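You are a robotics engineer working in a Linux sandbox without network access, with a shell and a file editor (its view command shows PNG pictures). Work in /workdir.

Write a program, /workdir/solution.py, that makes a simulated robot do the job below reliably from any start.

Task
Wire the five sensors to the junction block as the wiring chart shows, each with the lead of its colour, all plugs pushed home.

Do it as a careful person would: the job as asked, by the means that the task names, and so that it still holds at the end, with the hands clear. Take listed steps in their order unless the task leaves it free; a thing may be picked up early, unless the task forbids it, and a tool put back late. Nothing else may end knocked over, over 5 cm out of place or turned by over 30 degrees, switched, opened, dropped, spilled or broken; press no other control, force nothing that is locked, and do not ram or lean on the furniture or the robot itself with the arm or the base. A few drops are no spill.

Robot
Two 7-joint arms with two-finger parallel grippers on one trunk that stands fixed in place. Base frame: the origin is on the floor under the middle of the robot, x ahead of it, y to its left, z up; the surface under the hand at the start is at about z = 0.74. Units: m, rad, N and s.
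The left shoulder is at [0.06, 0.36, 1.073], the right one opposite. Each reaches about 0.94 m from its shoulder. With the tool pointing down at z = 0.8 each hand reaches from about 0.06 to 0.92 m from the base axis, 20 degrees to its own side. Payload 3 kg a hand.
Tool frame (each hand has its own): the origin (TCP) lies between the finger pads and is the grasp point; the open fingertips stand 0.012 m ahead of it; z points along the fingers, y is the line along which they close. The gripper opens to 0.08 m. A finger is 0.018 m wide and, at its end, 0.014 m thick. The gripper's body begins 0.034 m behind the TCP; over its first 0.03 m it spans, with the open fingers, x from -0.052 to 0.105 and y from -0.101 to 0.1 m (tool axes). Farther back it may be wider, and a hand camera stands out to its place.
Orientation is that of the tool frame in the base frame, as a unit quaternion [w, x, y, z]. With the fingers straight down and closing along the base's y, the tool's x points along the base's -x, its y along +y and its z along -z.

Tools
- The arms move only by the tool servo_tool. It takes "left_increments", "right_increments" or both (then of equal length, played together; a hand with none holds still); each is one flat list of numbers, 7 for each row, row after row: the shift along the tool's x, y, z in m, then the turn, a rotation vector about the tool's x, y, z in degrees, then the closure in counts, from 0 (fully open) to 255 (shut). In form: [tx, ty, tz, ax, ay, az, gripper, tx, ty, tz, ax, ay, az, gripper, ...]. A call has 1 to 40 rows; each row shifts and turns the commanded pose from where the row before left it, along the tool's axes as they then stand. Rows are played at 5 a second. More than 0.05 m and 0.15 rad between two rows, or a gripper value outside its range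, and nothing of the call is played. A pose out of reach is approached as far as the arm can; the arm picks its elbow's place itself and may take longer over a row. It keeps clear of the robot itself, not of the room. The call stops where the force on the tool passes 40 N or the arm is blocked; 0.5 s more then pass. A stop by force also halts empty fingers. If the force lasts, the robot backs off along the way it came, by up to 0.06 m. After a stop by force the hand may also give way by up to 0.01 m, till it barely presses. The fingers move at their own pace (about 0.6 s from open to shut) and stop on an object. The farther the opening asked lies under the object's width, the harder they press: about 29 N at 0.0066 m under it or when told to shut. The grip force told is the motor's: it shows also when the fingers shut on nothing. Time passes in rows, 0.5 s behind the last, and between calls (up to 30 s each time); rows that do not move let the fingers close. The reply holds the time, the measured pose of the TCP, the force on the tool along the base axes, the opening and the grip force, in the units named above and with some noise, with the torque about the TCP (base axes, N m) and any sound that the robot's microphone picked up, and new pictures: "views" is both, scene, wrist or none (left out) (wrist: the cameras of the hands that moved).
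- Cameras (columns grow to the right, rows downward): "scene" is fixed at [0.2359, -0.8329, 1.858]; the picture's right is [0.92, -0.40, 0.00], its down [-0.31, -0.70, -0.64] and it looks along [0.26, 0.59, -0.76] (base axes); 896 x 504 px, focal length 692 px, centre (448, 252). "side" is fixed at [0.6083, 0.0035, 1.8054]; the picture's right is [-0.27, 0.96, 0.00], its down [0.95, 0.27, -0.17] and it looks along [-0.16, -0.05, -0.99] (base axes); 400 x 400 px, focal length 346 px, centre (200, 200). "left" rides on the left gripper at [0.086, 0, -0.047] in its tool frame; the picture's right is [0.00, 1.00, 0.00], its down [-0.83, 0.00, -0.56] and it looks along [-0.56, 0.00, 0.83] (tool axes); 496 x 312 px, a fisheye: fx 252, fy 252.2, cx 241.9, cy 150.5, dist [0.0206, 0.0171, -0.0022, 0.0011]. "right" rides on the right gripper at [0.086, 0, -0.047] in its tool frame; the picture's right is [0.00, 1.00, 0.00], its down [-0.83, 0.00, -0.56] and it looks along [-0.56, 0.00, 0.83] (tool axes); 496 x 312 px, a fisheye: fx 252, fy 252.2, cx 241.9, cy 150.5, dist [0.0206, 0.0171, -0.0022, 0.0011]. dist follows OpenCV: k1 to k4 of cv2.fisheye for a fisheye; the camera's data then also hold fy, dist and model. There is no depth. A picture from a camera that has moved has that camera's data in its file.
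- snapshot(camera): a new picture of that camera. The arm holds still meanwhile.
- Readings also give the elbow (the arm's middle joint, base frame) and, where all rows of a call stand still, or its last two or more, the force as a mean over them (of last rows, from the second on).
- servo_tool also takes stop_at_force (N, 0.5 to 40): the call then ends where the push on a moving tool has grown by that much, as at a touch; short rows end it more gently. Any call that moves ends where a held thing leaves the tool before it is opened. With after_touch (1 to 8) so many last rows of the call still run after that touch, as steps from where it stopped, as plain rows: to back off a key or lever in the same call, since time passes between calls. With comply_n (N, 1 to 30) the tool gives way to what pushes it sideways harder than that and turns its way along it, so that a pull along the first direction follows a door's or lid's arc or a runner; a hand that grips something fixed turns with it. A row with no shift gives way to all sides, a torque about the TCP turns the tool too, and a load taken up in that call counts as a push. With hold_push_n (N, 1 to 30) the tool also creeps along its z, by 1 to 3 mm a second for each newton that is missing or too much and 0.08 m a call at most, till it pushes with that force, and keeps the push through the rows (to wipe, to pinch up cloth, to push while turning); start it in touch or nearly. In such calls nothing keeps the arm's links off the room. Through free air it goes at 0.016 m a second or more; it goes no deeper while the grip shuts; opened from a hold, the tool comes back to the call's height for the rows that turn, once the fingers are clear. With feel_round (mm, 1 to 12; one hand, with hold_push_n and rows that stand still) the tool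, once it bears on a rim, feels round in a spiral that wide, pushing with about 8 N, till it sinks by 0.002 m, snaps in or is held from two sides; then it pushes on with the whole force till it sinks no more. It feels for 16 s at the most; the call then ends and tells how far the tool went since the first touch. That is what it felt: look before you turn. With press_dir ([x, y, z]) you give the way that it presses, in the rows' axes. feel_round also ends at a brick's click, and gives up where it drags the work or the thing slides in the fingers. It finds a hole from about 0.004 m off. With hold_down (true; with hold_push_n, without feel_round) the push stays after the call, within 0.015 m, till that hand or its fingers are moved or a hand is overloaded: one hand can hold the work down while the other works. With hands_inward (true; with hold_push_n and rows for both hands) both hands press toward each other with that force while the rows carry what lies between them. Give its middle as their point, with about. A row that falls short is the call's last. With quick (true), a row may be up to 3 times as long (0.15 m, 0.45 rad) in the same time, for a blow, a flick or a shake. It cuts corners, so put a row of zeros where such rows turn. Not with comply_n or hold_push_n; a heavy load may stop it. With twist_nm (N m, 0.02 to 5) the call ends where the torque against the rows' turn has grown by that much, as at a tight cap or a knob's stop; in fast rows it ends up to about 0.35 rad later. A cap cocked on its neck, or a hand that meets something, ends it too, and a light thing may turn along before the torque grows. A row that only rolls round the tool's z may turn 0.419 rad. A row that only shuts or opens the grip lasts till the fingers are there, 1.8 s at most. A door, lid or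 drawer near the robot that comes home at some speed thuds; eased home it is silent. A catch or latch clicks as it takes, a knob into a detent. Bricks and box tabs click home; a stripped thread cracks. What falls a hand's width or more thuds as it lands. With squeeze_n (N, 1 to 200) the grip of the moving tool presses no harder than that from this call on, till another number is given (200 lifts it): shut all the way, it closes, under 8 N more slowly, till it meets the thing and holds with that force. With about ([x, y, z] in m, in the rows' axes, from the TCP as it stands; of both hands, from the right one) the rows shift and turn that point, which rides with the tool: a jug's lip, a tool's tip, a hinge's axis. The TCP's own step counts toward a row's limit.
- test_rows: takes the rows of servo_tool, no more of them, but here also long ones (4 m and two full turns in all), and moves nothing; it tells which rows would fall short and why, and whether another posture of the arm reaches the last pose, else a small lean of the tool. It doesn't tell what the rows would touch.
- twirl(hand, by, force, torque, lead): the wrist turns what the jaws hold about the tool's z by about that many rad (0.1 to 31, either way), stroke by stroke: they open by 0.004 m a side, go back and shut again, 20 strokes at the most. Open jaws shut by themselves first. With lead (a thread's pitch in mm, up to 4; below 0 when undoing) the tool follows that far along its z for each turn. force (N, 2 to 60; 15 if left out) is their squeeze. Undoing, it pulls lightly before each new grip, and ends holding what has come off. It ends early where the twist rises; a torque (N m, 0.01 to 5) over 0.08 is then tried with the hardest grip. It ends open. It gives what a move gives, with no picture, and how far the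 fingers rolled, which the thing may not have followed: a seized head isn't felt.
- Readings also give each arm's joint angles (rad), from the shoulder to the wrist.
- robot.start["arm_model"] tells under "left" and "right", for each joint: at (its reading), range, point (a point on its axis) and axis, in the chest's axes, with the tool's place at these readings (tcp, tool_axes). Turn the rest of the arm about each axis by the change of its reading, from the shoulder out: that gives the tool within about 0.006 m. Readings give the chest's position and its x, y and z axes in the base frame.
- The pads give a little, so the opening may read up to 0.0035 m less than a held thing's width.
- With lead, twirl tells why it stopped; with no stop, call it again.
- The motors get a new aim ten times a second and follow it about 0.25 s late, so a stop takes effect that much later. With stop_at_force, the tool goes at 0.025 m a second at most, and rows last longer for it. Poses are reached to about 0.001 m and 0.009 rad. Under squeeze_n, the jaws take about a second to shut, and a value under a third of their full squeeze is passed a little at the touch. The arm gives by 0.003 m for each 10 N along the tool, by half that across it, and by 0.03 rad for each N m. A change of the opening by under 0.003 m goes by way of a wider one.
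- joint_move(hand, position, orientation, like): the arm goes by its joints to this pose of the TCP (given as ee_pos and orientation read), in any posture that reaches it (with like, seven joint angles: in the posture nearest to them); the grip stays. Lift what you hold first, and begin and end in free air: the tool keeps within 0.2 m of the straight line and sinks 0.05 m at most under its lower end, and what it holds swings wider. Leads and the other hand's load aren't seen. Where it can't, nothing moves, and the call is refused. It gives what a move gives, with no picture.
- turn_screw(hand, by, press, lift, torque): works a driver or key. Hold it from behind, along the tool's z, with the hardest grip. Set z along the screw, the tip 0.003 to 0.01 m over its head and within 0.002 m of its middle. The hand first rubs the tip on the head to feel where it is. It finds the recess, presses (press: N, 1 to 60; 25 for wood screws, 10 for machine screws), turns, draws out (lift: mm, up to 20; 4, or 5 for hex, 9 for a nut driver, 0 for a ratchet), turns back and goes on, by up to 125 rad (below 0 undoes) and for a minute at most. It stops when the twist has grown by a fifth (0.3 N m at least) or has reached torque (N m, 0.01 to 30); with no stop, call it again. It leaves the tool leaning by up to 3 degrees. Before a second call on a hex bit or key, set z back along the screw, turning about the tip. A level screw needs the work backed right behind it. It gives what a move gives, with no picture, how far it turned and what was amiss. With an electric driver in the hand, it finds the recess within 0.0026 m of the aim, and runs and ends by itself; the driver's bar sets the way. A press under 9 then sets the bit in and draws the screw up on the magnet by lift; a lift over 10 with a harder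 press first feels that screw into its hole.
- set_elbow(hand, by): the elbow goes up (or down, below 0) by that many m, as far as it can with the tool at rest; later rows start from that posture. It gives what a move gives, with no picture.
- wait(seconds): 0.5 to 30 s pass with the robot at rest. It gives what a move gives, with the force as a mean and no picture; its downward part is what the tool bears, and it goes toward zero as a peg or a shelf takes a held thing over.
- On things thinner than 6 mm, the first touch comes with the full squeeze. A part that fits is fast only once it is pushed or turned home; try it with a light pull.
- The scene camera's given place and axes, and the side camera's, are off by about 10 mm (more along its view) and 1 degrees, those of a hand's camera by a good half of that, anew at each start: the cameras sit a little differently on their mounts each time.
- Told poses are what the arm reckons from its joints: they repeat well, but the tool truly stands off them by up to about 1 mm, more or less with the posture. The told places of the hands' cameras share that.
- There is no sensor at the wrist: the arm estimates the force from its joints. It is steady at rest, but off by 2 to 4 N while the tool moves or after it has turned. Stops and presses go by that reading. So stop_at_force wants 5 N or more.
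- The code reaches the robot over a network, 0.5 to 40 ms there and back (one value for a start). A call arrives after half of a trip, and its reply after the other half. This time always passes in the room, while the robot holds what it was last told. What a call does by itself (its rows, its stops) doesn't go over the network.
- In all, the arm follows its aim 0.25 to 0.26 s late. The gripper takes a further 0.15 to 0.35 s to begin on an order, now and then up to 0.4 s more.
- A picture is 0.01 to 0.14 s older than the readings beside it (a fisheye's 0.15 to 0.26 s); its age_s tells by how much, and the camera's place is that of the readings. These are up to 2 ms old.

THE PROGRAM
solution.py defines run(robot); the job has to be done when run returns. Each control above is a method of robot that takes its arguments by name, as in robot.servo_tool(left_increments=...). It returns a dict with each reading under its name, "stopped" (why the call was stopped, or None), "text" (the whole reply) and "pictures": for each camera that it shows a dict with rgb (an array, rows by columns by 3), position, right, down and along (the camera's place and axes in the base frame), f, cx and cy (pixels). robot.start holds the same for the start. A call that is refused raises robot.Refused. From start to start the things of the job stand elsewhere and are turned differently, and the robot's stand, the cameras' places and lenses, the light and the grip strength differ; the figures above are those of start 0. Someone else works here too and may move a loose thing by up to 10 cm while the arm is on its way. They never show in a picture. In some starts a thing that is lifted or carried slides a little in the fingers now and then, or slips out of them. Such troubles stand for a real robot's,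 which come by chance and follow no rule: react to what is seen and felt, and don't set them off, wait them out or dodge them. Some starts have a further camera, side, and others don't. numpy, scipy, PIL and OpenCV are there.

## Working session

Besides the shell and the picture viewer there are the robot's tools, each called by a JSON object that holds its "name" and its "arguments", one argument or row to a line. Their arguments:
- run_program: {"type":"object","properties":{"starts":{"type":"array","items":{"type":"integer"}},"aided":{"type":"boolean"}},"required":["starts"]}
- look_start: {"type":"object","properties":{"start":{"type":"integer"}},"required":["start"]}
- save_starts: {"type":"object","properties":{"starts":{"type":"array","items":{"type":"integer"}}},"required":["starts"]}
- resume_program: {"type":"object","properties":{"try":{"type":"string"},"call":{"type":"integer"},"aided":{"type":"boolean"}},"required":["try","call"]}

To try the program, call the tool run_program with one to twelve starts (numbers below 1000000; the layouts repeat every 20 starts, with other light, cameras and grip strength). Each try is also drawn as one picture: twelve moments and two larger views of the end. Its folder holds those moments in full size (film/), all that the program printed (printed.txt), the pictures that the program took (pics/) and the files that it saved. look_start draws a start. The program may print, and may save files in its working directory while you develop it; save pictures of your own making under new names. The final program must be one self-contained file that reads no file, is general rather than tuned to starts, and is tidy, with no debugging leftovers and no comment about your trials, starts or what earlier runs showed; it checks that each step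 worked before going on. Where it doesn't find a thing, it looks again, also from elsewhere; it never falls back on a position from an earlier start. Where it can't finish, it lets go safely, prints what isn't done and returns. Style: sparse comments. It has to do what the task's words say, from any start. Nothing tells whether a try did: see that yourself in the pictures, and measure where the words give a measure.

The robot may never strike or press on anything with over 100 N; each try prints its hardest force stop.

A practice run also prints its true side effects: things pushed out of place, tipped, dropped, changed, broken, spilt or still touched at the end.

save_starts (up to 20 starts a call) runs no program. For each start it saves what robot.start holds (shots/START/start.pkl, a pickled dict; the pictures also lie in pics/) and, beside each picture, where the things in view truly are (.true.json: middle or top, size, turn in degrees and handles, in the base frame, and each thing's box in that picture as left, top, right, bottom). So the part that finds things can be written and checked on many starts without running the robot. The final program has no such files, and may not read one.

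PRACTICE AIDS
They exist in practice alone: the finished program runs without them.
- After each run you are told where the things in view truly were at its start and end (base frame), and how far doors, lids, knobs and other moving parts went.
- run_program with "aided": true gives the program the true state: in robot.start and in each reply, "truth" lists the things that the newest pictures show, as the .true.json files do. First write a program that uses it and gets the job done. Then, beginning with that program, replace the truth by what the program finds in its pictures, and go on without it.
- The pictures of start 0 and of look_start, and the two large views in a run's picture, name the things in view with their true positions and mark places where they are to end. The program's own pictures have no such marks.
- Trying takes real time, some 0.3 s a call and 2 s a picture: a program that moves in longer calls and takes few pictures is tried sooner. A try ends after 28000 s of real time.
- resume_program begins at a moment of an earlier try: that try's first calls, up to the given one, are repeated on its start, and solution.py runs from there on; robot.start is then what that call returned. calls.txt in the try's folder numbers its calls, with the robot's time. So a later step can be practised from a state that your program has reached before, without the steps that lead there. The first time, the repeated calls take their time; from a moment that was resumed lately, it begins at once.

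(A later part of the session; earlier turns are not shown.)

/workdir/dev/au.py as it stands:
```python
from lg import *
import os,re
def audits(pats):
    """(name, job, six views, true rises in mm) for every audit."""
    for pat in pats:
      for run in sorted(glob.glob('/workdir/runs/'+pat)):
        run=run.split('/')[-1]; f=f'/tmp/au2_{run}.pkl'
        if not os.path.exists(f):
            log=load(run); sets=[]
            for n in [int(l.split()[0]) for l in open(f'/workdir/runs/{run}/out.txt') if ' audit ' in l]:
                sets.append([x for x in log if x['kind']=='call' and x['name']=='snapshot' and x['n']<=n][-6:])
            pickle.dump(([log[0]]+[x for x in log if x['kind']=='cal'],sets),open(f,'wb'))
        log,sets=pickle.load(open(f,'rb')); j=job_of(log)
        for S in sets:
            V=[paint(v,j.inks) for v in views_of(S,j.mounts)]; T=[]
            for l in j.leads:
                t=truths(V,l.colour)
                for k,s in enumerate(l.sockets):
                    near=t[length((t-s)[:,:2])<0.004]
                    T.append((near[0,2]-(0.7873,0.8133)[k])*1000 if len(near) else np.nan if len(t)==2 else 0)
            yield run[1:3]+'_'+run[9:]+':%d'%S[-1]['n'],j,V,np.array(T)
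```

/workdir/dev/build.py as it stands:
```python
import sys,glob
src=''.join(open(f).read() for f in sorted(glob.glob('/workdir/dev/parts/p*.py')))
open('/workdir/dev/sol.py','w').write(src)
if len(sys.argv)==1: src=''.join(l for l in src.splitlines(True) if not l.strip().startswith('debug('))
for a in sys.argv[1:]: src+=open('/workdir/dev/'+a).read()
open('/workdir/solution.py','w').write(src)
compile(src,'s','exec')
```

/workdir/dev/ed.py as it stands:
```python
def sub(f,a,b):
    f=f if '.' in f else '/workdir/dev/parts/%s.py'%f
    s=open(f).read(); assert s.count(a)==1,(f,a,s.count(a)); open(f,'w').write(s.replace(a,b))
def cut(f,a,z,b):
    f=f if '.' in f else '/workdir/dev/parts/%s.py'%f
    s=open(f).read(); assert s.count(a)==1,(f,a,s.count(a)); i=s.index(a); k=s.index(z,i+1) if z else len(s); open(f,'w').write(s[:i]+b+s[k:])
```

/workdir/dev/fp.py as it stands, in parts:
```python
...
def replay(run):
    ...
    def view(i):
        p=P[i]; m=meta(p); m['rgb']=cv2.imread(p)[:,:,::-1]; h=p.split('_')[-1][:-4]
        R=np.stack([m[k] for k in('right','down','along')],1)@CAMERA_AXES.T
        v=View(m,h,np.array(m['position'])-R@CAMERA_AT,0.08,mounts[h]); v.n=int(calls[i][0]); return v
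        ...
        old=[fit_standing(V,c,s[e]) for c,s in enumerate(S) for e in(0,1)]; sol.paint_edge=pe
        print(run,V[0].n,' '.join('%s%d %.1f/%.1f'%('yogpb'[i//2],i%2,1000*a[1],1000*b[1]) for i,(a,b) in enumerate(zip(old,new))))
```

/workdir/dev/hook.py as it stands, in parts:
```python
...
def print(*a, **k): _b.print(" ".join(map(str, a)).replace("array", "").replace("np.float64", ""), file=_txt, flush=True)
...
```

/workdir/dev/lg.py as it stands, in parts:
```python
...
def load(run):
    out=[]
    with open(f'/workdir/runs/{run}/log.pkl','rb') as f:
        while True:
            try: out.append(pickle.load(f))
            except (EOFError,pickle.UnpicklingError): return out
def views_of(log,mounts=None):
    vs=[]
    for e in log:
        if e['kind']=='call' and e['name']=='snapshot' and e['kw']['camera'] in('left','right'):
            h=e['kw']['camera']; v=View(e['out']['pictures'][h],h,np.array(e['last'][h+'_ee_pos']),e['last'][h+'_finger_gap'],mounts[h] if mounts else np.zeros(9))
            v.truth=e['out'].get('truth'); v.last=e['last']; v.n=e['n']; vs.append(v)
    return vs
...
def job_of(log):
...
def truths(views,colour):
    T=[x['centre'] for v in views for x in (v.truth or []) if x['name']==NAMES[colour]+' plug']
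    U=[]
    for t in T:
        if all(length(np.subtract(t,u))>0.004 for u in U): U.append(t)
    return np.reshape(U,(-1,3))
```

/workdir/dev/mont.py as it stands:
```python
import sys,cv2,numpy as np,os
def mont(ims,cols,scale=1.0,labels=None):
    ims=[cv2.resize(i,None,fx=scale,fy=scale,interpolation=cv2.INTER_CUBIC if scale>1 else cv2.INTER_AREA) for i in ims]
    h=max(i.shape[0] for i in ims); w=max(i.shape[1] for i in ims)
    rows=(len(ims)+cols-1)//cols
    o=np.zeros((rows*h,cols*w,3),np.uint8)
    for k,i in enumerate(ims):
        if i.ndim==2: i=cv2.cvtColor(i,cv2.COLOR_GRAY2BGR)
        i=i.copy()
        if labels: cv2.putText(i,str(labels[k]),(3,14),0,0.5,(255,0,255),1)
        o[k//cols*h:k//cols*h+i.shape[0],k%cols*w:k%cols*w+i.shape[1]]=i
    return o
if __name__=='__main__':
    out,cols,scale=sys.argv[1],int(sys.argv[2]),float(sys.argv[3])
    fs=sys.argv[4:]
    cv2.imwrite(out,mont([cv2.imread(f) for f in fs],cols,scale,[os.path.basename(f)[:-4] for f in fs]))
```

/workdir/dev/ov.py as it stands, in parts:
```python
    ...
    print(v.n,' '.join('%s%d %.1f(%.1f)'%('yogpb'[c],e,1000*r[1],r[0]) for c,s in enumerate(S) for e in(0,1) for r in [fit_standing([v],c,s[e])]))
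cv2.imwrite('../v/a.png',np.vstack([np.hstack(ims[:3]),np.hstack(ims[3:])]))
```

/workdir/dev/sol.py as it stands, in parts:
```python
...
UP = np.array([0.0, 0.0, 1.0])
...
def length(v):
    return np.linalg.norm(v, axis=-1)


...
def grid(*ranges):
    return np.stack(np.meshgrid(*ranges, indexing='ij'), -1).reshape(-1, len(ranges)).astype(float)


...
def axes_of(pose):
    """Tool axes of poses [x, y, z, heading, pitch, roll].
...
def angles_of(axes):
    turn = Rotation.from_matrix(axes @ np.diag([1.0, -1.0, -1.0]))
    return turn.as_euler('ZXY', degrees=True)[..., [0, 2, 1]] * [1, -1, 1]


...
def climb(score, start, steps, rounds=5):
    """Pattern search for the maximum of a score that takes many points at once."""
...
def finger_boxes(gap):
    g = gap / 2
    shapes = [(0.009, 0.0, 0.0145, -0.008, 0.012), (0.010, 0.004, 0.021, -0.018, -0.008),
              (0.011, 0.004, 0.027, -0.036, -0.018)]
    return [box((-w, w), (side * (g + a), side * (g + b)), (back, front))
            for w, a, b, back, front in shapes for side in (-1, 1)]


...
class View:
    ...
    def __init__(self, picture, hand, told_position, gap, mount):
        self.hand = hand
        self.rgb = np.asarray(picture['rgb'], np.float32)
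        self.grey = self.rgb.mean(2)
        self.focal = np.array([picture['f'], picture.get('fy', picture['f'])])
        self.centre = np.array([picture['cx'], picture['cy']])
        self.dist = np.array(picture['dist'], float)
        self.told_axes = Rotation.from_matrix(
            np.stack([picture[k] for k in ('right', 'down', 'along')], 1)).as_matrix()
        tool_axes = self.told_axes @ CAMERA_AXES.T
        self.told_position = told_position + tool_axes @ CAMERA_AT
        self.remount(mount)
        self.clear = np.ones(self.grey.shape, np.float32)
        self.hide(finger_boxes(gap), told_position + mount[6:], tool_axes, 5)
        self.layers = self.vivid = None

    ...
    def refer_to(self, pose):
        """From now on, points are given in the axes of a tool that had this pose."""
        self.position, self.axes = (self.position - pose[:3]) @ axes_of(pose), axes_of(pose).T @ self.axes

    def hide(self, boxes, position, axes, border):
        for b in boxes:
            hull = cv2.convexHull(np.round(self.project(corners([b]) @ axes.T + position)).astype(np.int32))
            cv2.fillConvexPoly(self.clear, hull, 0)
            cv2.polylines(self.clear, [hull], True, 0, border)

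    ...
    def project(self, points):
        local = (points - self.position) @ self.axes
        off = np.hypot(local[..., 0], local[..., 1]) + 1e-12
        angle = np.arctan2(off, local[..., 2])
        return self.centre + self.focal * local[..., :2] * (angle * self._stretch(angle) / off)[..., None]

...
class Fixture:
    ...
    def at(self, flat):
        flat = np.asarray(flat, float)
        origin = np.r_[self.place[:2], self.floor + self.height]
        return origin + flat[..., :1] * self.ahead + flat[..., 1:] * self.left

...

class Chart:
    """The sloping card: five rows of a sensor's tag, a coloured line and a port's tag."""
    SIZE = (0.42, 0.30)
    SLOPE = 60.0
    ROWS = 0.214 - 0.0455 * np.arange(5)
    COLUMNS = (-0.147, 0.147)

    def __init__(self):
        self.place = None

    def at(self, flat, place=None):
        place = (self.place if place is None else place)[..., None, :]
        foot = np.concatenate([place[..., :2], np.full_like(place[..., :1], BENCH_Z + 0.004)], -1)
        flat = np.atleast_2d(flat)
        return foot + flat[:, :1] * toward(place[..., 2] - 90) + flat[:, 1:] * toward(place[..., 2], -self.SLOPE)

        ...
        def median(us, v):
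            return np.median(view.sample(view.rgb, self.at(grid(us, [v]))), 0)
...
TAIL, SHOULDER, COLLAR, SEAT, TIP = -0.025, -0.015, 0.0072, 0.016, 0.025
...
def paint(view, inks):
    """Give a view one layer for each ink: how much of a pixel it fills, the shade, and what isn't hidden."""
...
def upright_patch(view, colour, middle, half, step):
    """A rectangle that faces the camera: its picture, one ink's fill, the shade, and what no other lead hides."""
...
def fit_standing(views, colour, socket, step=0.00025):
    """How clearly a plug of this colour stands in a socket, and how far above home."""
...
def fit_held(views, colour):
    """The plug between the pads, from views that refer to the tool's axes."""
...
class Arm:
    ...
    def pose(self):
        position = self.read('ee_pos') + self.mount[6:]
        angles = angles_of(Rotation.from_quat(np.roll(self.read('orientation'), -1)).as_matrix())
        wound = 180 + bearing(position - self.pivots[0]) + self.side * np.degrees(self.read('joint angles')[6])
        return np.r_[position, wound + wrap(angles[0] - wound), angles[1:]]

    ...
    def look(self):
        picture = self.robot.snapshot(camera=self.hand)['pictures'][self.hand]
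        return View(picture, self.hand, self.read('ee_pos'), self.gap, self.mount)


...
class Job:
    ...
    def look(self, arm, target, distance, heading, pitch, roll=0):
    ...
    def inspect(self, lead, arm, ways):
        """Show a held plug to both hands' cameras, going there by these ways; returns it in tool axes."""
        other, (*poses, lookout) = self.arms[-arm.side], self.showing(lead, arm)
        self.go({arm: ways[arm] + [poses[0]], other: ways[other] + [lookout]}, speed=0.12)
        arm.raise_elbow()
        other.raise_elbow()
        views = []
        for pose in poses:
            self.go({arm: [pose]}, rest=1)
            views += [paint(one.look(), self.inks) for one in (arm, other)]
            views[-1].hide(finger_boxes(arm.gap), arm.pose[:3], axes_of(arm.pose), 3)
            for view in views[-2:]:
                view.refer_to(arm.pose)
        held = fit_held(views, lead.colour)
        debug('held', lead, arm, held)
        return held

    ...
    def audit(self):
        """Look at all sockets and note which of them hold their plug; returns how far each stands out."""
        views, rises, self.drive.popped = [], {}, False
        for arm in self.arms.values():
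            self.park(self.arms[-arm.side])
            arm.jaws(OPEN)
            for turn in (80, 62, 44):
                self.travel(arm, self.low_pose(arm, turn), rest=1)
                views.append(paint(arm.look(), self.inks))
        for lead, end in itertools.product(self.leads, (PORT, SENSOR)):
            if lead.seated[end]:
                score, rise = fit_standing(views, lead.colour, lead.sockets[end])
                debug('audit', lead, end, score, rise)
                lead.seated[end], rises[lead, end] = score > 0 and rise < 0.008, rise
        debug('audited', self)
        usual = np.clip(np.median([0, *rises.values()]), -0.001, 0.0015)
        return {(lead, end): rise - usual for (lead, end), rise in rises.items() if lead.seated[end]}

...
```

```bash
cd /workdir/dev; cat > e.py <<'EOF'
from ed import *
sub('p2', '''class Chart:
    """The sloping''', '''def realign(view, fixtures):
    """Shift a view so that the labels show where they are: in some postures an arm aims a little off."""
    points, weights = [], []
    for fixture in fixtures:
        cells = grid(*(np.linspace(-1.35, 1.35, 16) * half for half in fixture.label_half[::-1]))
        for middle in fixture.layout + fixture.label_offset:
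            stencil = fixture.stencil(middle + cells)
            points.append(fixture.at(middle + cells))
            weights.append((stencil > 0) / np.sum(stencil > 0) - (stencil < 0) / np.sum(stencil < 0))
    pixels, white = view.project(np.array(points)), np.log(view.rgb.min(2) + 0.3 * np.median(view.grey))

    def score(shifts):
        seen = np.array([cv2.remap(white, np.float32(pixels + shift), None, cv2.INTER_LINEAR,
                                   borderMode=cv2.BORDER_REPLICATE) for shift in shifts])
        return np.sum(np.maximum(np.sum(seen * weights, 2), 0) ** 2, 1)

    shifts = grid(*[np.arange(-9, 10)] * 2)
    shift, value = climb(score, shifts[np.argmax(score(shifts))], (0.5, 0.5), 3)
    if value > 0.2:
        view.centre += shift
    return shift, value


class Chart:
    """The sloping''')
EOF
python3 e.py; cat parts/p*.py > sol.py
cat > t2.py <<'EOF'
from fp import *
import fp,os
for run in sys.argv[1:]:
    f='/tmp/fp_%s.pkl'%run
    if not os.path.exists(f):
        S,sets=replay(run)
        for V in sets:
            for v in V: v.layers=None; v.rgb=v.rgb.astype(np.uint8); v.grey=None; v.clear=v.clear.astype(np.uint8)
        pickle.dump((S,sets,fp.BLOCK,fp.RAIL,fp.INKS),open(f,'wb'))
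    S,sets,block,rail,inks=pickle.load(open(f,'rb'))
    for V in sets[:4]:
        for v in V: v.rgb=v.rgb.astype(np.float32); v.grey=v.rgb.mean(2); v.clear=v.clear.astype(np.float32); paint(v,inks)
        old=[fit_standing(V,c,s[e]) for c,s in enumerate(S) for e in(0,1)]
        R=[realign(v,[block,rail]) for v in V]
        new=[fit_standing(V,c,s[e]) for c,s in enumerate(S) for e in(0,1)]
        print(run[-3:],V[0].n,' '.join('%.1f/%.1f'%(1000*a[1],1000*b[1]) for i,(a,b) in enumerate(zip(old,new))),'|',' '.join('%.1f,%.1f(%.1f)'%(*r[0],r[1]) for r in R))
EOF
time python3 t2.py 053_start308 053_start301 053_start305 053_start309 053_start316 040_start268
```

```text
308 515 1.5/1.0 0.5/0.2 0.7/0.0 0.2/-0.8 5.5/0.8 0.5/-0.2 5.2/0.0 5.0/-0.8 5.5/0.9 3.2/-0.8 | -1.0,3.1(0.9) -0.2,4.9(0.8) 2.5,5.5(0.8) -0.2,0.4(1.1) -1.1,0.1(0.9) -0.2,0.2(1.0)
308 586 1.2/0.8 -0.0/-0.2 0.5/-0.0 0.0/-0.2 4.2/0.0 -0.0/-0.8 3.9/0.0 2.8/-0.2 3.7/0.2 1.7/-0.8 | 0.4,2.0(1.0) 1.0,3.8(0.8) 3.1,3.4(0.8) 0.2,0.1(1.2) -0.5,-0.4(1.0) -0.4,0.2(1.1)
308 633 1.2/0.8 0.3/0.2 0.5/-0.0 0.3/-0.2 4.2/0.2 0.3/-0.2 0.8/-0.3 2.3/-0.5 2.9/0.5 1.7/-0.5 | 0.0,1.5(0.9) 1.0,3.8(0.8) 3.5,3.4(0.8) -0.2,0.0(1.2) -0.4,0.0(1.0) -0.4,0.2(1.1)
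308 669 0.5/0.8 -0.0/-0.2 0.0/0.0 -0.8/-0.8 4.5/0.2 -0.3/-0.8 3.4/-0.5 2.4/-0.5 3.5/0.5 1.5/-1.0 | 0.0,1.9(0.9) 0.9,4.0(0.8) 3.6,3.5(0.7) -0.1,0.1(1.2) 0.0,-0.4(0.9) 0.2,-0.4(1.0)
301 479 0.2/-0.0 0.5/0.0 0.3/0.0 0.5/0.2 -0.0/-0.2 0.2/0.0 0.2/0.2 0.8/0.8 0.7/0.7 0.2/-0.1 | -0.1,0.0(1.5) -0.4,0.1(1.4) -0.1,-0.1(1.4) 0.4,0.4(1.1) -0.5,0.2(0.8) 0.1,0.4(1.0)
305 399 1.0/0.3 0.7/0.0 0.8/0.0 0.5/-0.3 0.8/-0.0 1.8/1.0 1.0/0.5 0.7/-0.0 1.2/0.5 0.7/-0.1 | 0.5,0.9(1.6) 0.6,0.5(1.4) 0.9,-0.1(1.5) 0.0,0.5(1.4) -0.1,0.5(1.1) -0.5,0.8(1.2)
309 374 0.5/0.2 0.2/-0.0 0.3/-0.3 1.2/0.0 0.5/0.0 0.7/0.0 0.8/0.0 1.3/0.5 0.7/-0.1 0.5/-0.1 | 0.1,0.8(0.9) 0.4,0.5(0.9) 0.4,0.6(1.0) 0.4,0.2(1.4) -0.1,0.2(1.2) -0.1,0.0(1.2)
316 414 -0.3/-0.3 -0.0/-0.0 -0.0/-0.3 -0.0/-0.3 -0.3/0.0 2.5/2.8 0.2/0.2 -0.2/-0.0 -0.1/0.2 -0.8/-0.8 | -0.2,0.0(1.4) -0.2,-0.2(1.2) -0.8,0.1(1.4) 0.0,0.1(1.7) -0.4,0.0(1.3) -0.2,-0.1(1.5)
316 440 -0.2/-0.2 0.3/0.2 -0.2/-0.2 -0.2/-0.2 0.0/0.0 2.8/3.0 -0.2/-0.0 0.0/0.3 -0.1/0.2 0.5/0.5 | -0.1,-0.1(1.4) -0.4,0.0(1.2) -0.2,-0.2(1.4) -0.1,0.0(1.6) 0.0,0.0(1.5) -0.4,0.0(1.6)
316 475 0.0/-0.2 -0.2/-0.2 0.0/0.0 -0.3/-0.2 0.0/0.0 3.3/3.0 0.2/0.2 0.0/0.0 0.2/0.5 0.8/0.5 | -0.1,0.4(1.4) -0.2,-0.2(1.3) -0.5,0.0(1.4) -0.2,0.1(1.7) -0.2,0.2(1.4) -0.1,0.1(1.5)
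316 500 -0.0/-0.0 0.2/0.2 -0.0/-0.3 0.0/-0.3 0.0/0.0 2.9/2.9 0.2/0.2 0.0/0.0 0.5/0.5 0.0/0.0 | 0.0,0.1(1.3) -0.2,-0.1(1.2) 0.0,-0.4(1.4) -0.1,0.1(1.7) -0.1,0.4(1.4) -0.1,-0.2(1.5)
268 434 0.0/-0.0 1.7/1.5 0.3/0.0 -0.2/-0.2 0.8/0.3 0.3/-0.5 0.5/-0.0 0.5/-0.2 1.2/0.5 0.7/0.0 | -0.6,0.6(1.4) -0.4,0.5(1.3) -0.4,0.6(1.5) 0.2,0.1(1.3) -0.4,-0.1(0.9) 0.1,-0.2(1.0)
268 461 -0.3/-0.0 1.5/1.5 0.0/0.0 -1.0/-0.7 0.2/0.0 1.7/0.0 0.2/0.2 0.0/-0.2 1.0/0.5 0.0/-0.3 | 0.4,0.4(1.6) -0.1,0.2(1.3) -0.2,0.2(1.5) 0.0,-0.1(1.2) 0.0,-0.2(0.9) 0.4,0.0(1.0)
268 486 -0.0/-0.0 1.5/1.5 -0.3/-0.3 -1.0/-1.0 0.3/0.0 0.0/-0.5 0.8/0.2 0.0/-0.5 0.5/0.0 0.5/-0.2 | -0.5,0.4(1.5) 0.0,0.4(1.3) -0.6,0.5(1.4) 0.2,0.1(1.3) -0.2,-0.2(0.9) 0.0,-0.2(1.0)
268 511 -0.0/-0.0 1.5/1.5 -0.3/-0.3 -0.7/-0.7 0.5/0.2 0.3/-0.5 0.5/0.2 0.0/-0.5 1.0/0.5 0.5/0.0 | -0.4,0.4(1.6) -0.4,0.4(1.3) -0.1,0.2(1.5) 0.0,-0.1(1.2) 0.8,-0.1(0.9) 0.5,0.1(1.0)
real	1m42.573s
user	1m52.396s
sys	0m0.570s
```

```bash
cd /workdir/dev; cat > t3.py <<'EOF'
from fp import *
rows=[]
for run,k,c,e in (('053_start316',0,2,1),('053_start316',3,2,1),('040_start268',0,0,1)):
    S,sets,block,rail,inks=pickle.load(open('/tmp/fp_%s.pkl'%run,'rb')); V=sets[k]; ims=[]
    for v in V:
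        v.rgb=v.rgb.astype(np.float32); v.grey=v.rgb.mean(2); v.clear=v.clear.astype(np.float32); paint(v,inks); realign(v,[block,rail])
        rgb,fill,shade,clear=upright_patch(v,c,S[c][e]+0.02*UP,(0.0135,0.03),0.00025)
        a=np.clip(255*(rgb[:,:,::-1]/255)**0.7,0,255); b=np.stack([255*(1-clear),255*np.clip(fill,0,1),0*fill],2)
        im=np.ascontiguousarray(np.hstack([a,b])[::-1].astype(np.uint8))
        for h in (0,SEAT-COLLAR,SEAT-SHOULDER): y=int(120-(h-0.02)/0.00025); im[y,:12]=im[y,100:120]=(0,0,255)
        r=fit_standing([v],c,S[c][e]); cv2.putText(im,'%.1f (%.2f)'%(1000*r[1],r[0]),(112,232),0,0.5,(255,255,255)); ims.append(im)
    rows.append(np.hstack(ims))
cv2.imwrite('../v/a.png',np.vstack(rows))
EOF
python3 t3.py
```

```text
(no output)
```

View /workdir/v/a.png

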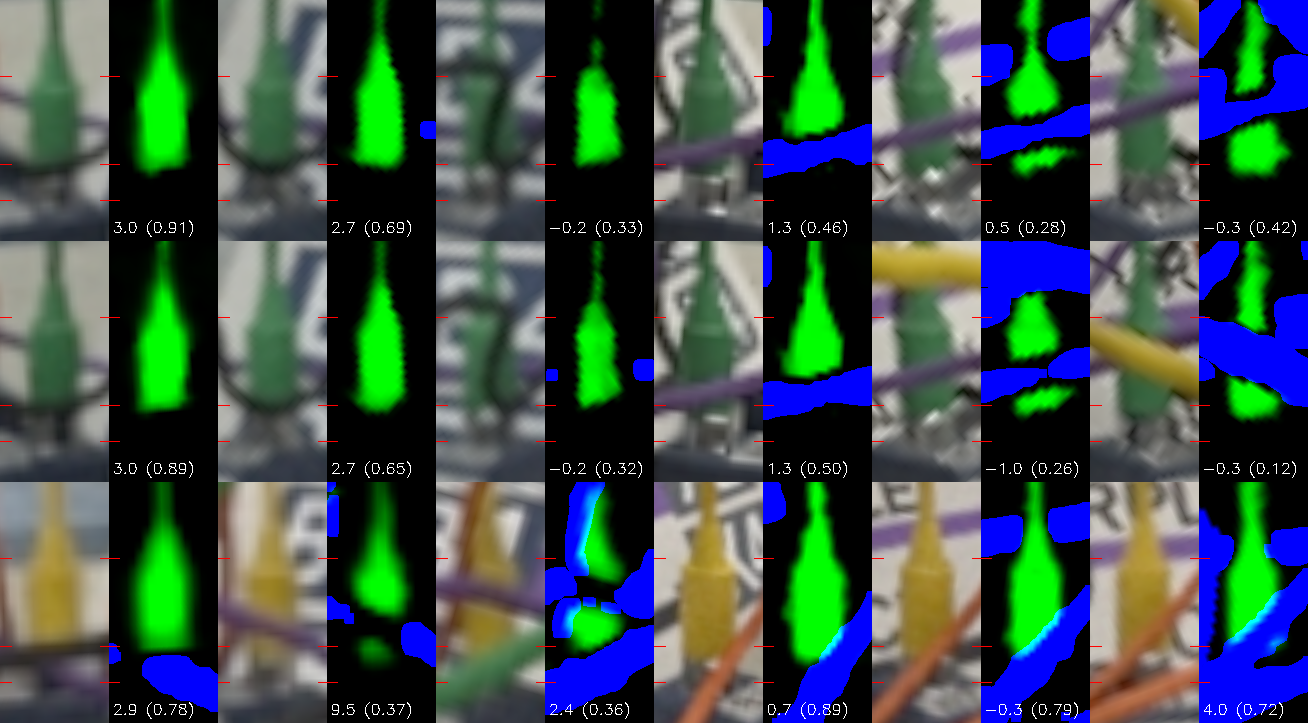

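```bash
cd /workdir/dev; ls ../runs/*/log.pkl | cut -d/ -f3 | cut -d_ -f1 | uniq -c | tr '\n' ' '; ls /tmp/au2_* | wc -l; sed -n 40,60p lg.py; grep -n "def fit_held" -A32 parts/p3.py; grep -c "held" ../runs/03[5-9]*/out.txt | tr '\n' ' '; grep -h "held" ../runs/039*/out.txt | head -3; grep -h "hover" ../runs/039*/out.txt | head -3
```

```text
      2 006       4 007       1 008       1 009       1 010       2 011       1 012       3 013       1 014       1 015       3 016       4 017       6 018       6 020       1 021       1 022       6 023       1 024       1 025       1 026       1 027       1 028       1 029       1 030       1 031      10 032      12 033       1 034       1 035       1 036      12 037       1 038       1 039       1 042       1 043       1 044       1 045       1 046       1 047       1 048       1 049       1 050       1 051       1 052 66
def scans_of(log,j):
    vs=[v for v in views_of(log,j.mounts) if v.last[v.hand+'_finger_gap']>0.07 and v.n>39]
    out=[];i=0
    while i+2<len(vs):
        a=vs[i:i+3]
        if len({v.hand for v in a})==1 and a[2].n-a[0].n==4: out.append([paint(v,j.inks) for v in a]); i+=3
        else: i+=1
    return out
def truths(views,colour):
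    T=[x['centre'] for v in views for x in (v.truth or []) if x['name']==NAMES[colour]+' plug']
    U=[]
    for t in T:
        if all(length(np.subtract(t,u))>0.004 for u in U): U.append(t)
    return np.reshape(U,(-1,3))
308:def fit_held(views, colour):
309-    """The plug between the pads, from views that refer to the tool's axes."""
310-    def in_tool(x):
311-        axis = np.stack([np.cos(np.radians(x[..., 2])), 0 * x[..., 2], np.sin(np.radians(x[..., 2]))], -1)
312-        return x[..., :1] * axis + x[..., 1:2] * np.cross(axis, [0, 1, 0]), axis
313-
314-    def score(x, spread=0.0):
315-        return outline_score(views, colour, *in_tool(x), spread, hidden=0.4)
316-
317-    starts = grid(np.arange(-0.02, 0.031, 0.0025), np.arange(-0.012, 0.019, 0.002), np.arange(-40, 140, 6))
318-    starts = peaks(starts, score(starts, 0.002), [0.004, 0.003, 10], 10)
319-    best, value = max((climb(score, start, (0.001, 0.001, 3), 4) for start in starts), key=lambda fit: fit[1])
320-    return Plug(*in_tool(best), value)
321-
322-
../runs/035_start212/out.txt:1 ../runs/036_start221/out.txt:1 ../runs/037_start222/out.txt:10 ../runs/037_start223/out.txt:14 ../runs/037_start224/out.txt:14 ../runs/037_start225/out.txt:11 ../runs/037_start226/out.txt:10 ../runs/037_start227/out.txt:11 ../runs/037_start228/out.txt:10 ../runs/037_start229/out.txt:10 ../runs/037_start231/out.txt:10 ../runs/037_start237/out.txt:11 ../runs/037_start240/out.txt:10 ../runs/037_start241/out.txt:12 ../runs/038_start228/out.txt:0 ../runs/039_start228/out.txt:0 
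```

```bash
cd /workdir/dev; cat > t4.py <<'EOF'
from au import *
A=[];SH=[]
for name,j,V,T in audits(['032*','033*','037*']):
    f=lambda:np.array([1000*fit_standing(V,l.colour,s)[1] for l in j.leads for s in l.sockets])
    a=f(); R=[realign(v,[j.block,j.rail]) for v in V]; b=f()
    SH+=[(*r[0],r[1]) for r in R]
    a-=np.clip(np.median([0,*a]),-1,1.5); b-=np.clip(np.median([0,*b]),-1,1.5)
    A+=[(t,x,y) for t,x,y in zip(T,a,b)]
    if max(np.abs(r[0]).max() for r in R)>1.8 or min(r[1] for r in R)<0.5: print(name,' '.join('%.1f,%.1f(%.1f)'%(*r[0],r[1]) for r in R))
A=np.array(A); ok=A[np.abs(A[:,0])<0.8]
print(len(ok),'std',ok[:,1:].std(0),'>1.1',(ok[:,1:]>1.1).sum(0),'>2',(ok[:,1:]>2).sum(0)); print(A[A[:,0]>=0.8].round(1).tolist())
EOF
cat > t5.py <<'EOF'
from lg import *
E=[]
for run in sorted(glob.glob('/workdir/runs/037*')+glob.glob('/workdir/runs/033*')):
    run=run.split('/')[-1]; log=load(run); j=job_of(log); row=[]
    snaps=[x for x in log if x['kind']=='call' and x['name']=='snapshot' and x['kw']['camera']!='scene']
    for h in [x for x in log if x['kind']=='held']:
        S=[x for x in snaps if x['n']<=h['n']][-4:]; hand=S[0]['kw']['camera']; res=[]
        for fix in (0,1):
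            V=[paint(v,j.inks) for v in views_of(S,j.mounts)]; T=truths(V[2:],h['colour']); sh=[]
            for k in (0,2):
                L=V[k].last; pose=np.r_[np.array(L[hand+'_ee_pos'])+j.mounts[hand][6:],angles_of(Rotation.from_quat(np.roll(L[hand+'_orientation'],-1)).as_matrix())]
                if fix: sh.append(realign(V[k+1],[j.block,j.rail]))
                V[k+1].hide(finger_boxes(h['gap']),pose[:3],axes_of(pose),3)
                for v in V[k:k+2]: v.refer_to(pose)
            if not len(T): break
            p=fit_held(V,h['colour']); T=(T-pose[:3])@axes_of(pose); t=T[np.argmin(length(T-p.centre))]
            res+=[1000*(p.centre-t)@np.cross(p.axis,[0,1,0]),1000*(p.centre-t)@p.axis,p.score]
        if res and abs(res[0])<10 and abs(res[1])<10: row.append(res+[np.abs(sh[0][0]).max(),sh[0][1]])
    if row: row=np.array(row); E+=list(row); print(run,len(row),np.sqrt((row**2).mean(0)).round(2),row[:,6].max(),flush=True)
print(np.sqrt((np.array(E)**2).mean(0)))
EOF
(python3 t4.py > /tmp/t4.txt 2>&1 &) ; timeout 560 python3 t5.py; cat /tmp/t4.txt
```

```text
nan/workdir/dev/t5.py:20: RuntimeWarning: Mean of empty slice.
  print(np.sqrt((np.array(E)**2).mean(0)))
numpy/_core/_methods.py:144: RuntimeWarning: invalid value encountered in scalar divide
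  ret = ret.dtype.type(ret / rcount)
```

```bash
cd /workdir/dev; grep -l "held.*\[" ../runs/*/out.txt | cut -d/ -f3 | tr '\n' ' '; sed -i "s#sorted(glob.glob('/workdir/runs/037\*')+glob.glob('/workdir/runs/033\*'))#sorted(sum((glob.glob('/workdir/runs/%s*'%p) for p in sys.argv[1:]),[]))#" t5.py; timeout 560 python3 t5.py 018 020 023; cat /tmp/t4.txt
```

```text
008_start0 011_start0 011_start1 012_start1 013_start0 013_start2 013_start3 015_start0 016_start0 016_start3 017_start0 017_start16 017_start5 017_start9 018_start1 018_start2 018_start3 018_start4 018_start5 018_start6 020_start10 020_start11 020_start12 020_start13 020_start7 020_start8 023_start12 023_start14 023_start15 023_start17 023_start18 023_start19 043_start254 044_start254 045_start254 047_start254 048_start254 049_start254 052_start254 018_start1 10 [0.6  0.64 0.47 0.52 0.7  0.47 0.35 2.11] 0.625
018_start2 10 [0.64 0.57 0.49 0.53 0.57 0.48 0.31 1.81] 0.5
018_start3 10 [0.39 0.53 0.48 0.41 0.5  0.47 0.17 1.86] 0.25
018_start4 10 [0.76 1.22 0.45 0.54 1.22 0.47 0.62 1.55] 0.875
018_start5 10 [0.46 0.86 0.5  0.45 0.85 0.51 0.51 2.15] 1.125
018_start6 10 [0.44 0.44 0.52 0.38 0.44 0.52 0.38 2.08] 0.625
020_start10 10 [0.6  0.3  0.48 0.74 0.39 0.48 0.39 1.47] 0.625
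020_start11 10 [0.25 0.69 0.49 0.27 0.76 0.49 0.48 1.94] 0.625
020_start12 26 [0.42 0.83 0.4  0.48 0.74 0.4  0.56 1.55] 0.75
020_start13 10 [0.43 0.56 0.5  0.41 0.55 0.51 0.28 1.6 ] 0.5
020_start7 10 [0.37 1.   0.49 0.31 0.86 0.49 0.32 1.6 ] 0.625
020_start8 11 [0.54 0.43 0.48 0.38 0.46 0.48 0.37 1.41] 0.75
023_start12 10 [0.36 0.39 0.47 0.52 0.39 0.46 0.59 1.53] 0.875
023_start14 10 [0.48 0.34 0.55 0.47 0.3  0.54 0.54 2.17] 0.75
023_start15 10 [0.58 1.25 0.48 0.38 1.25 0.49 0.6  2.06] 0.75
023_start17 11 [0.66 0.39 0.5  0.65 0.36 0.48 0.69 2.  ] 1.0
023_start18 14 [0.41 0.37 0.52 0.39 0.34 0.52 0.29 2.1 ] 0.375
023_start19 10 [0.54 0.62 0.48 0.36 0.62 0.48 0.32 2.12] 0.5
[0.5037 0.7002 0.4811 0.4684 0.6818 0.4811 0.4621 1.8402]
32_205:425 -0.4,-0.1(1.6) 0.0,-0.1(1.3) 0.0,0.1(1.3) 0.1,2.0(1.1) -0.4,-0.2(1.0) 0.1,0.9(1.2)
560 std [1.8598 1.8962] >1.1 [37 35] >2 [25 24]
[]
```

```bash
cd /workdir/dev; cat > e.py <<'EOF'
from ed import *
sub('p2', "        view.centre += shift\n    return shift, value\n", "        view.centre += shift\n")
sub('p7', """            views[-1].hide(finger_boxes(arm.gap)""", """            realign(views[-1], (self.block, self.rail))
            views[-1].hide(finger_boxes(arm.gap)""")
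sub('p7', """                views.append(paint(arm.look(), self.inks))
        for lead, end in""", """                views.append(paint(arm.look(), self.inks))
                realign(views[-1], (self.block, self.rail))
        for lead, end in""")
sub('p1', "np.array([picture['cx'], picture['cy']])", "np.array([picture['cx'], picture['cy']], float)")
EOF
python3 e.py; cat > ../solution.py <<'EOF'
def run(robot):
    print(robot.start.get('stopped'))
EOF
awk '$1>=668 && $1<=760 {printf "%s:%.1f%s ", $1, $2-p, ($4=="servo_tool"?"":substr($4,1,2))} {p=$2}' ../runs/053_start308/calls.txt
```

```text
668:3.5 669:0.0sn 670:1.8 671:0.0sn 672:2.1 673:0.0sn 674:3.5 675:3.9 676:0.0sn 677:1.8 678:0.0sn 679:2.3 680:0.0sn 681:6.1 682:4.0 683:1.9 684:2.7 685:1.5 686:2.5 687:2.3 688:2.2 689:2.9 690:1.5 691:6.7 692:1.5 693:0.9 694:2.7 695:8.4 696:1.0 697:0.0sn 698:0.0sn 699:2.2 700:0.0sn 701:0.0sn 702:6.0 703:4.0 704:5.8 705:1.9 706:2.6 707:1.5 708:2.5 709:2.1 710:6.3 711:2.1 712:1.1 713:2.9 714:2.2 715:0.0sn 716:0.5sn 717:2.5 718:0.0sn 719:0.5sn 720:5.5 721:3.3 722:2.1 723:5.6 724:2.0se 725:0.9 726:0.0sn 727:0.0sn 728:2.2 729:0.0sn 730:0.0sn 731:4.3 732:2.5 733:1.7 734:3.1 735:0.8 736:1.3 737:8.5 738:5.5 739:3.2 740:1.0 741:0.0sn 742:0.1sn 743:2.1 744:0.0sn 745:0.1sn 746:3.0 747:2.5 748:2.9 749:1.7 750:3.5 751:0.7 752:1.1 753:8.5 754:5.3 755:5.4 756:3.8jo 757:2.7 758:0.0sn 759:1.9 760:0.0sn 
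```

{"name": "resume_program", "arguments": {
  "try": "053_start308",
  "call": 724
}}

```text
start 308: the program ran to its end; ended at 1746 s after 0 calls; force stops 1, the hardest at 40 N; side effects: sw black lead a is still touched; sw black lead b is still touched; picture: runs/054_start308/film.png
truly, at the start (base frame, m): yellow lead middle [0.587, -0.305, 0.745]; yellow plug middle [0.612, -0.195, 0.747], turned 156.0 degrees; yellow plug middle [0.656, -0.213, 0.747], turned 155.0 degrees; orange lead middle [0.433, 0.284, 0.743]; orange plug middle [0.464, 0.174, 0.747], turned -156.0 degrees; orange plug middle [0.506, 0.197, 0.747], turned 31.0 degrees; green lead middle [0.714, 0.328, 0.745]; green plug middle [0.677, 0.219, 0.747], turned -10.0 degrees; green plug middle [0.725, 0.214, 0.747], turned -7.0 degrees; purple lead middle [0.514, -0.358, 0.744]; purple plug middle [0.422, -0.294, 0.747], turned 45.0 degrees; purple plug middle [0.436, -0.279, 0.747], turned 55.0 degrees; black lead middle [0.668, 0.239, 0.743]; black plug middle [0.61, 0.141, 0.747], turned 157.0 degrees; black plug middle [0.655, 0.126, 0.747], turned -14.0 degrees; wiring chart middle [0.888, 0.052, 0.873], turned -83.0 degrees
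truly, at the end (base frame, m): yellow lead middle [0.632, 0.022, 0.896]; yellow plug middle [0.533, 0.022, 0.788], turned -12.0 degrees; yellow plug middle [0.712, 0.07, 0.813], turned -32.0 degrees; orange lead middle [0.659, -0.038, 0.874]; orange plug middle [0.712, 0.01, 0.813], turned 109.0 degrees; orange plug middle [0.582, 0.022, 0.787], turned -159.0 degrees; green lead middle [0.644, -0.111, 0.867]; green plug middle [0.533, -0.073, 0.789], turned -82.0 degrees; green plug middle [0.711, -0.05, 0.814], turned -95.0 degrees; purple lead middle [0.664, -0.029, 0.889]; purple plug middle [0.712, -0.109, 0.814], turned 50.0 degrees; purple plug middle [0.582, -0.026, 0.787], turned 75.0 degrees; black lead middle [0.673, -0.12, 1.012]; black plug middle [0.585, -0.165, 1.006], turned 45.0 degrees; black plug middle [0.647, -0.079, 1.077], turned -94.0 degrees; wiring chart middle [0.888, 0.052, 0.873], turned -83.0 degrees
None
```

{"name": "resume_program", "arguments": {
  "try": "053_start308",
  "call": 527
}}

```text
start 308: the program ran to its end; ended at 1182 s after 0 calls; force stops 0; side effects: none; picture: runs/055_start308/film.png
truly, at the start (base frame, m): yellow lead middle [0.587, -0.305, 0.745]; yellow plug middle [0.612, -0.195, 0.747], turned 156.0 degrees; yellow plug middle [0.656, -0.213, 0.747], turned 155.0 degrees; orange lead middle [0.433, 0.284, 0.743]; orange plug middle [0.464, 0.174, 0.747], turned -156.0 degrees; orange plug middle [0.506, 0.197, 0.747], turned 31.0 degrees; green lead middle [0.714, 0.328, 0.745]; green plug middle [0.677, 0.219, 0.747], turned -10.0 degrees; green plug middle [0.725, 0.214, 0.747], turned -7.0 degrees; purple lead middle [0.514, -0.358, 0.744]; purple plug middle [0.422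, -0.294, 0.747], turned 45.0 degrees; purple plug middle [0.436, -0.279, 0.747], turned 55.0 degrees; black lead middle [0.668, 0.239, 0.743]; black plug middle [0.61, 0.141, 0.747], turned 157.0 degrees; black plug middle [0.655, 0.126, 0.747], turned -14.0 degrees; wiring chart middle [0.888, 0.052, 0.873], turned -83.0 degrees
truly, at the end (base frame, m): yellow lead middle [0.632, 0.019, 0.895]; yellow plug middle [0.533, 0.021, 0.788], turned -12.0 degrees; yellow plug middle [0.712, 0.07, 0.813], turned -31.0 degrees; orange lead middle [0.657, -0.036, 0.878]; orange plug middle [0.712, 0.01, 0.813], turned 110.0 degrees; orange plug middle [0.582, 0.022, 0.787], turned -159.0 degrees; green lead middle [0.634, -0.093, 0.89]; green plug middle [0.532, -0.074, 0.788], turned -85.0 degrees; green plug middle [0.712, -0.05, 0.813], turned -95.0 degrees; purple lead middle [0.662, -0.035, 0.891]; purple plug middle [0.712, -0.11, 0.814], turned 52.0 degrees; purple plug middle [0.582, -0.027, 0.788], turned 76.0 degrees; black lead middle [0.67, -0.101, 0.832]; black plug middle [0.583, -0.122, 0.787], turned 105.0 degrees; black plug middle [0.712, -0.17, 0.813], turned -106.0 degrees; wiring chart middle [0.888, 0.052, 0.873], turned -83.0 degrees
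None
```

```bash
cd /workdir/dev; awk '$1>=527 && $1<=668 {printf "%s:%.1f%s ", $1, $2-p, ($4=="servo_tool"?"":substr($4,1,2))} {p=$2}' ../runs/053_start308/calls.txt; echo; echo;  awk '$1>=404 && $1<=514 {printf "%s:%.1f%s ", $1, $2-p, ($4=="servo_tool"?"":substr($4,1,2))} {p=$2}' ../runs/053_start308/calls.txt
```

```text
527:0.0sn 528:5.9 529:4.9 530:2.0 531:2.6 532:3.9 533:1.4 534:2.1 535:0.8 536:2.1 537:8.5 538:5.9 539:5.1 540:5.4 541:1.9 542:2.6 543:3.5 544:1.4 545:2.2 546:0.6 547:2.2 548:8.5 549:5.9 550:5.1 551:3.8jo 552:4.2 553:1.9 554:2.6 555:6.5 556:1.4 557:2.1 558:0.9 559:2.2 560:1.1 561:8.5 562:6.1 563:3.9 564:4.2 565:1.9 566:2.6 567:3.1 568:1.5 569:2.1 570:0.7 571:1.9 572:8.5 573:5.9 574:3.7 575:3.8 576:1.9 577:2.6 578:3.1 579:1.0 580:2.1 581:0.7 582:2.1 583:8.5 584:5.7 585:2.3 586:0.0sn 587:1.8 588:0.0sn 589:2.0 590:0.0sn 591:3.6 592:3.8 593:0.0sn 594:1.8 595:0.0sn 596:2.2 597:0.0sn 598:5.5 599:5.1 600:1.9 601:2.7 602:2.9 603:0.9 604:2.1 605:0.7 606:2.0 607:8.5 608:5.9 609:5.1 610:5.3 611:1.9 612:2.6 613:2.9 614:1.4 615:2.1 616:0.7 617:2.2 618:8.5 619:5.9 620:5.0 621:3.9jo 622:4.1 623:2.1 624:2.6 625:2.9 626:0.9 627:2.1 628:0.7 629:2.2 630:8.5 631:5.9 632:2.0 633:0.1sn 634:1.8 635:0.0sn 636:2.0 637:0.0sn 638:3.6 639:3.8 640:0.0sn 641:1.9 642:0.0sn 643:2.2 644:0.0sn 645:6.1 646:4.4 647:1.9 648:2.7 649:3.9 650:0.9 651:2.1 652:0.7 653:2.1 654:8.5 655:5.8 656:4.1 657:5.2 658:1.9 659:2.7 660:3.1 661:0.9 662:2.1 663:0.7 664:2.1 665:8.5 666:6.0 667:5.1 668:3.5 

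404:0.0sn 405:0.1sn 406:4.1 407:2.5 408:1.7 409:3.1 410:0.9 411:1.6 412:8.5 413:5.3 414:4.7 415:4.7jo 416:2.6 417:4.2 418:0.0sn 419:2.6 420:0.0sn 421:2.3 422:0.0sn 423:10.8 424:2.7 425:0.0sn 426:1.2 427:2.3 428:1.3 429:1.5 430:8.8 431:2.1 432:4.9 433:0.0sn 434:0.6sn 435:2.5 436:0.0sn 437:0.5sn 438:5.2 439:3.3 440:2.1 441:5.5 442:2.1 443:1.5 444:2.7 445:2.2 446:0.0sn 447:0.5sn 448:2.5 449:0.1sn 450:0.5sn 451:4.7 452:3.3 453:1.9 454:2.2 455:1.9 456:2.7 457:2.3 458:0.0sn 459:0.5sn 460:2.5 461:0.0sn 462:0.6sn 463:4.5 464:3.3 465:1.9 466:5.3 467:0.9 468:0.0sn 469:0.1sn 470:2.1 471:0.0sn 472:0.0sn 473:4.0 474:2.5 475:1.7 476:11.5 477:1.1 478:2.1 479:2.5 480:5.4 481:0.9 482:0.0sn 483:0.1sn 484:2.1 485:0.0sn 486:0.1sn 487:4.1 488:2.5 489:2.9 490:1.7 491:3.3 492:0.7 493:1.1 494:8.5 495:5.9 496:3.0 497:1.2se 498:0.9 499:0.0sn 500:0.1sn 501:2.1 502:0.0sn 503:0.1sn 504:3.5 505:2.5 506:1.7 507:3.2 508:1.1 509:1.6 510:8.5 511:5.3 512:2.5 513:4.0jo 514:4.4 
```

```bash
cd /workdir/dev; python3 build.py; cp -r parts parts_v7; cp ../solution.py final_056.py; awk 'length>120' ../solution.py; wc -l ../solution.py; grep -n "debug\|truth\|open(\|REC\|pickle" ../solution.py; grep -n "realign" ../solution.py; grep -n "def realign" -A24 ../solution.py
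```

```text
1916 ../solution.py
391:def realign(view, fixtures):
1684:            realign(views[-1], (self.block, self.rail))
1876:                realign(views[-1], (self.block, self.rail))
391:def realign(view, fixtures):
392-    """Shift a view so that the labels show where they are: in some postures an arm aims a little off."""
393-    points, weights = [], []
394-    for fixture in fixtures:
395-        cells = grid(*(np.linspace(-1.35, 1.35, 16) * half for half in fixture.label_half[::-1]))
396-        for middle in fixture.layout + fixture.label_offset:
397-            stencil = fixture.stencil(middle + cells)
398-            points.append(fixture.at(middle + cells))
399-            weights.append((stencil > 0) / np.sum(stencil > 0) - (stencil < 0) / np.sum(stencil < 0))
400-    pixels, white = view.project(np.array(points)), np.log(view.rgb.min(2) + 0.3 * np.median(view.grey))
401-
402-    def score(shifts):
403-        seen = np.array([cv2.remap(white, np.float32(pixels + shift), None, cv2.INTER_LINEAR,
404-                                   borderMode=cv2.BORDER_REPLICATE) for shift in shifts])
405-        return np.sum(np.maximum(np.sum(seen * weights, 2), 0) ** 2, 1)
406-
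407-    shifts = grid(*[np.arange(-9, 10)] * 2)
408-    shift, value = climb(score, shifts[np.argmax(score(shifts))], (0.5, 0.5), 3)
409-    if value > 0.2:
410-        view.centre += shift
411-
412-
413-class Chart:
414-    """The sloping card: five rows of a sensor's tag, a coloured line and a port's tag."""
415-    SIZE = (0.42, 0.30)
```

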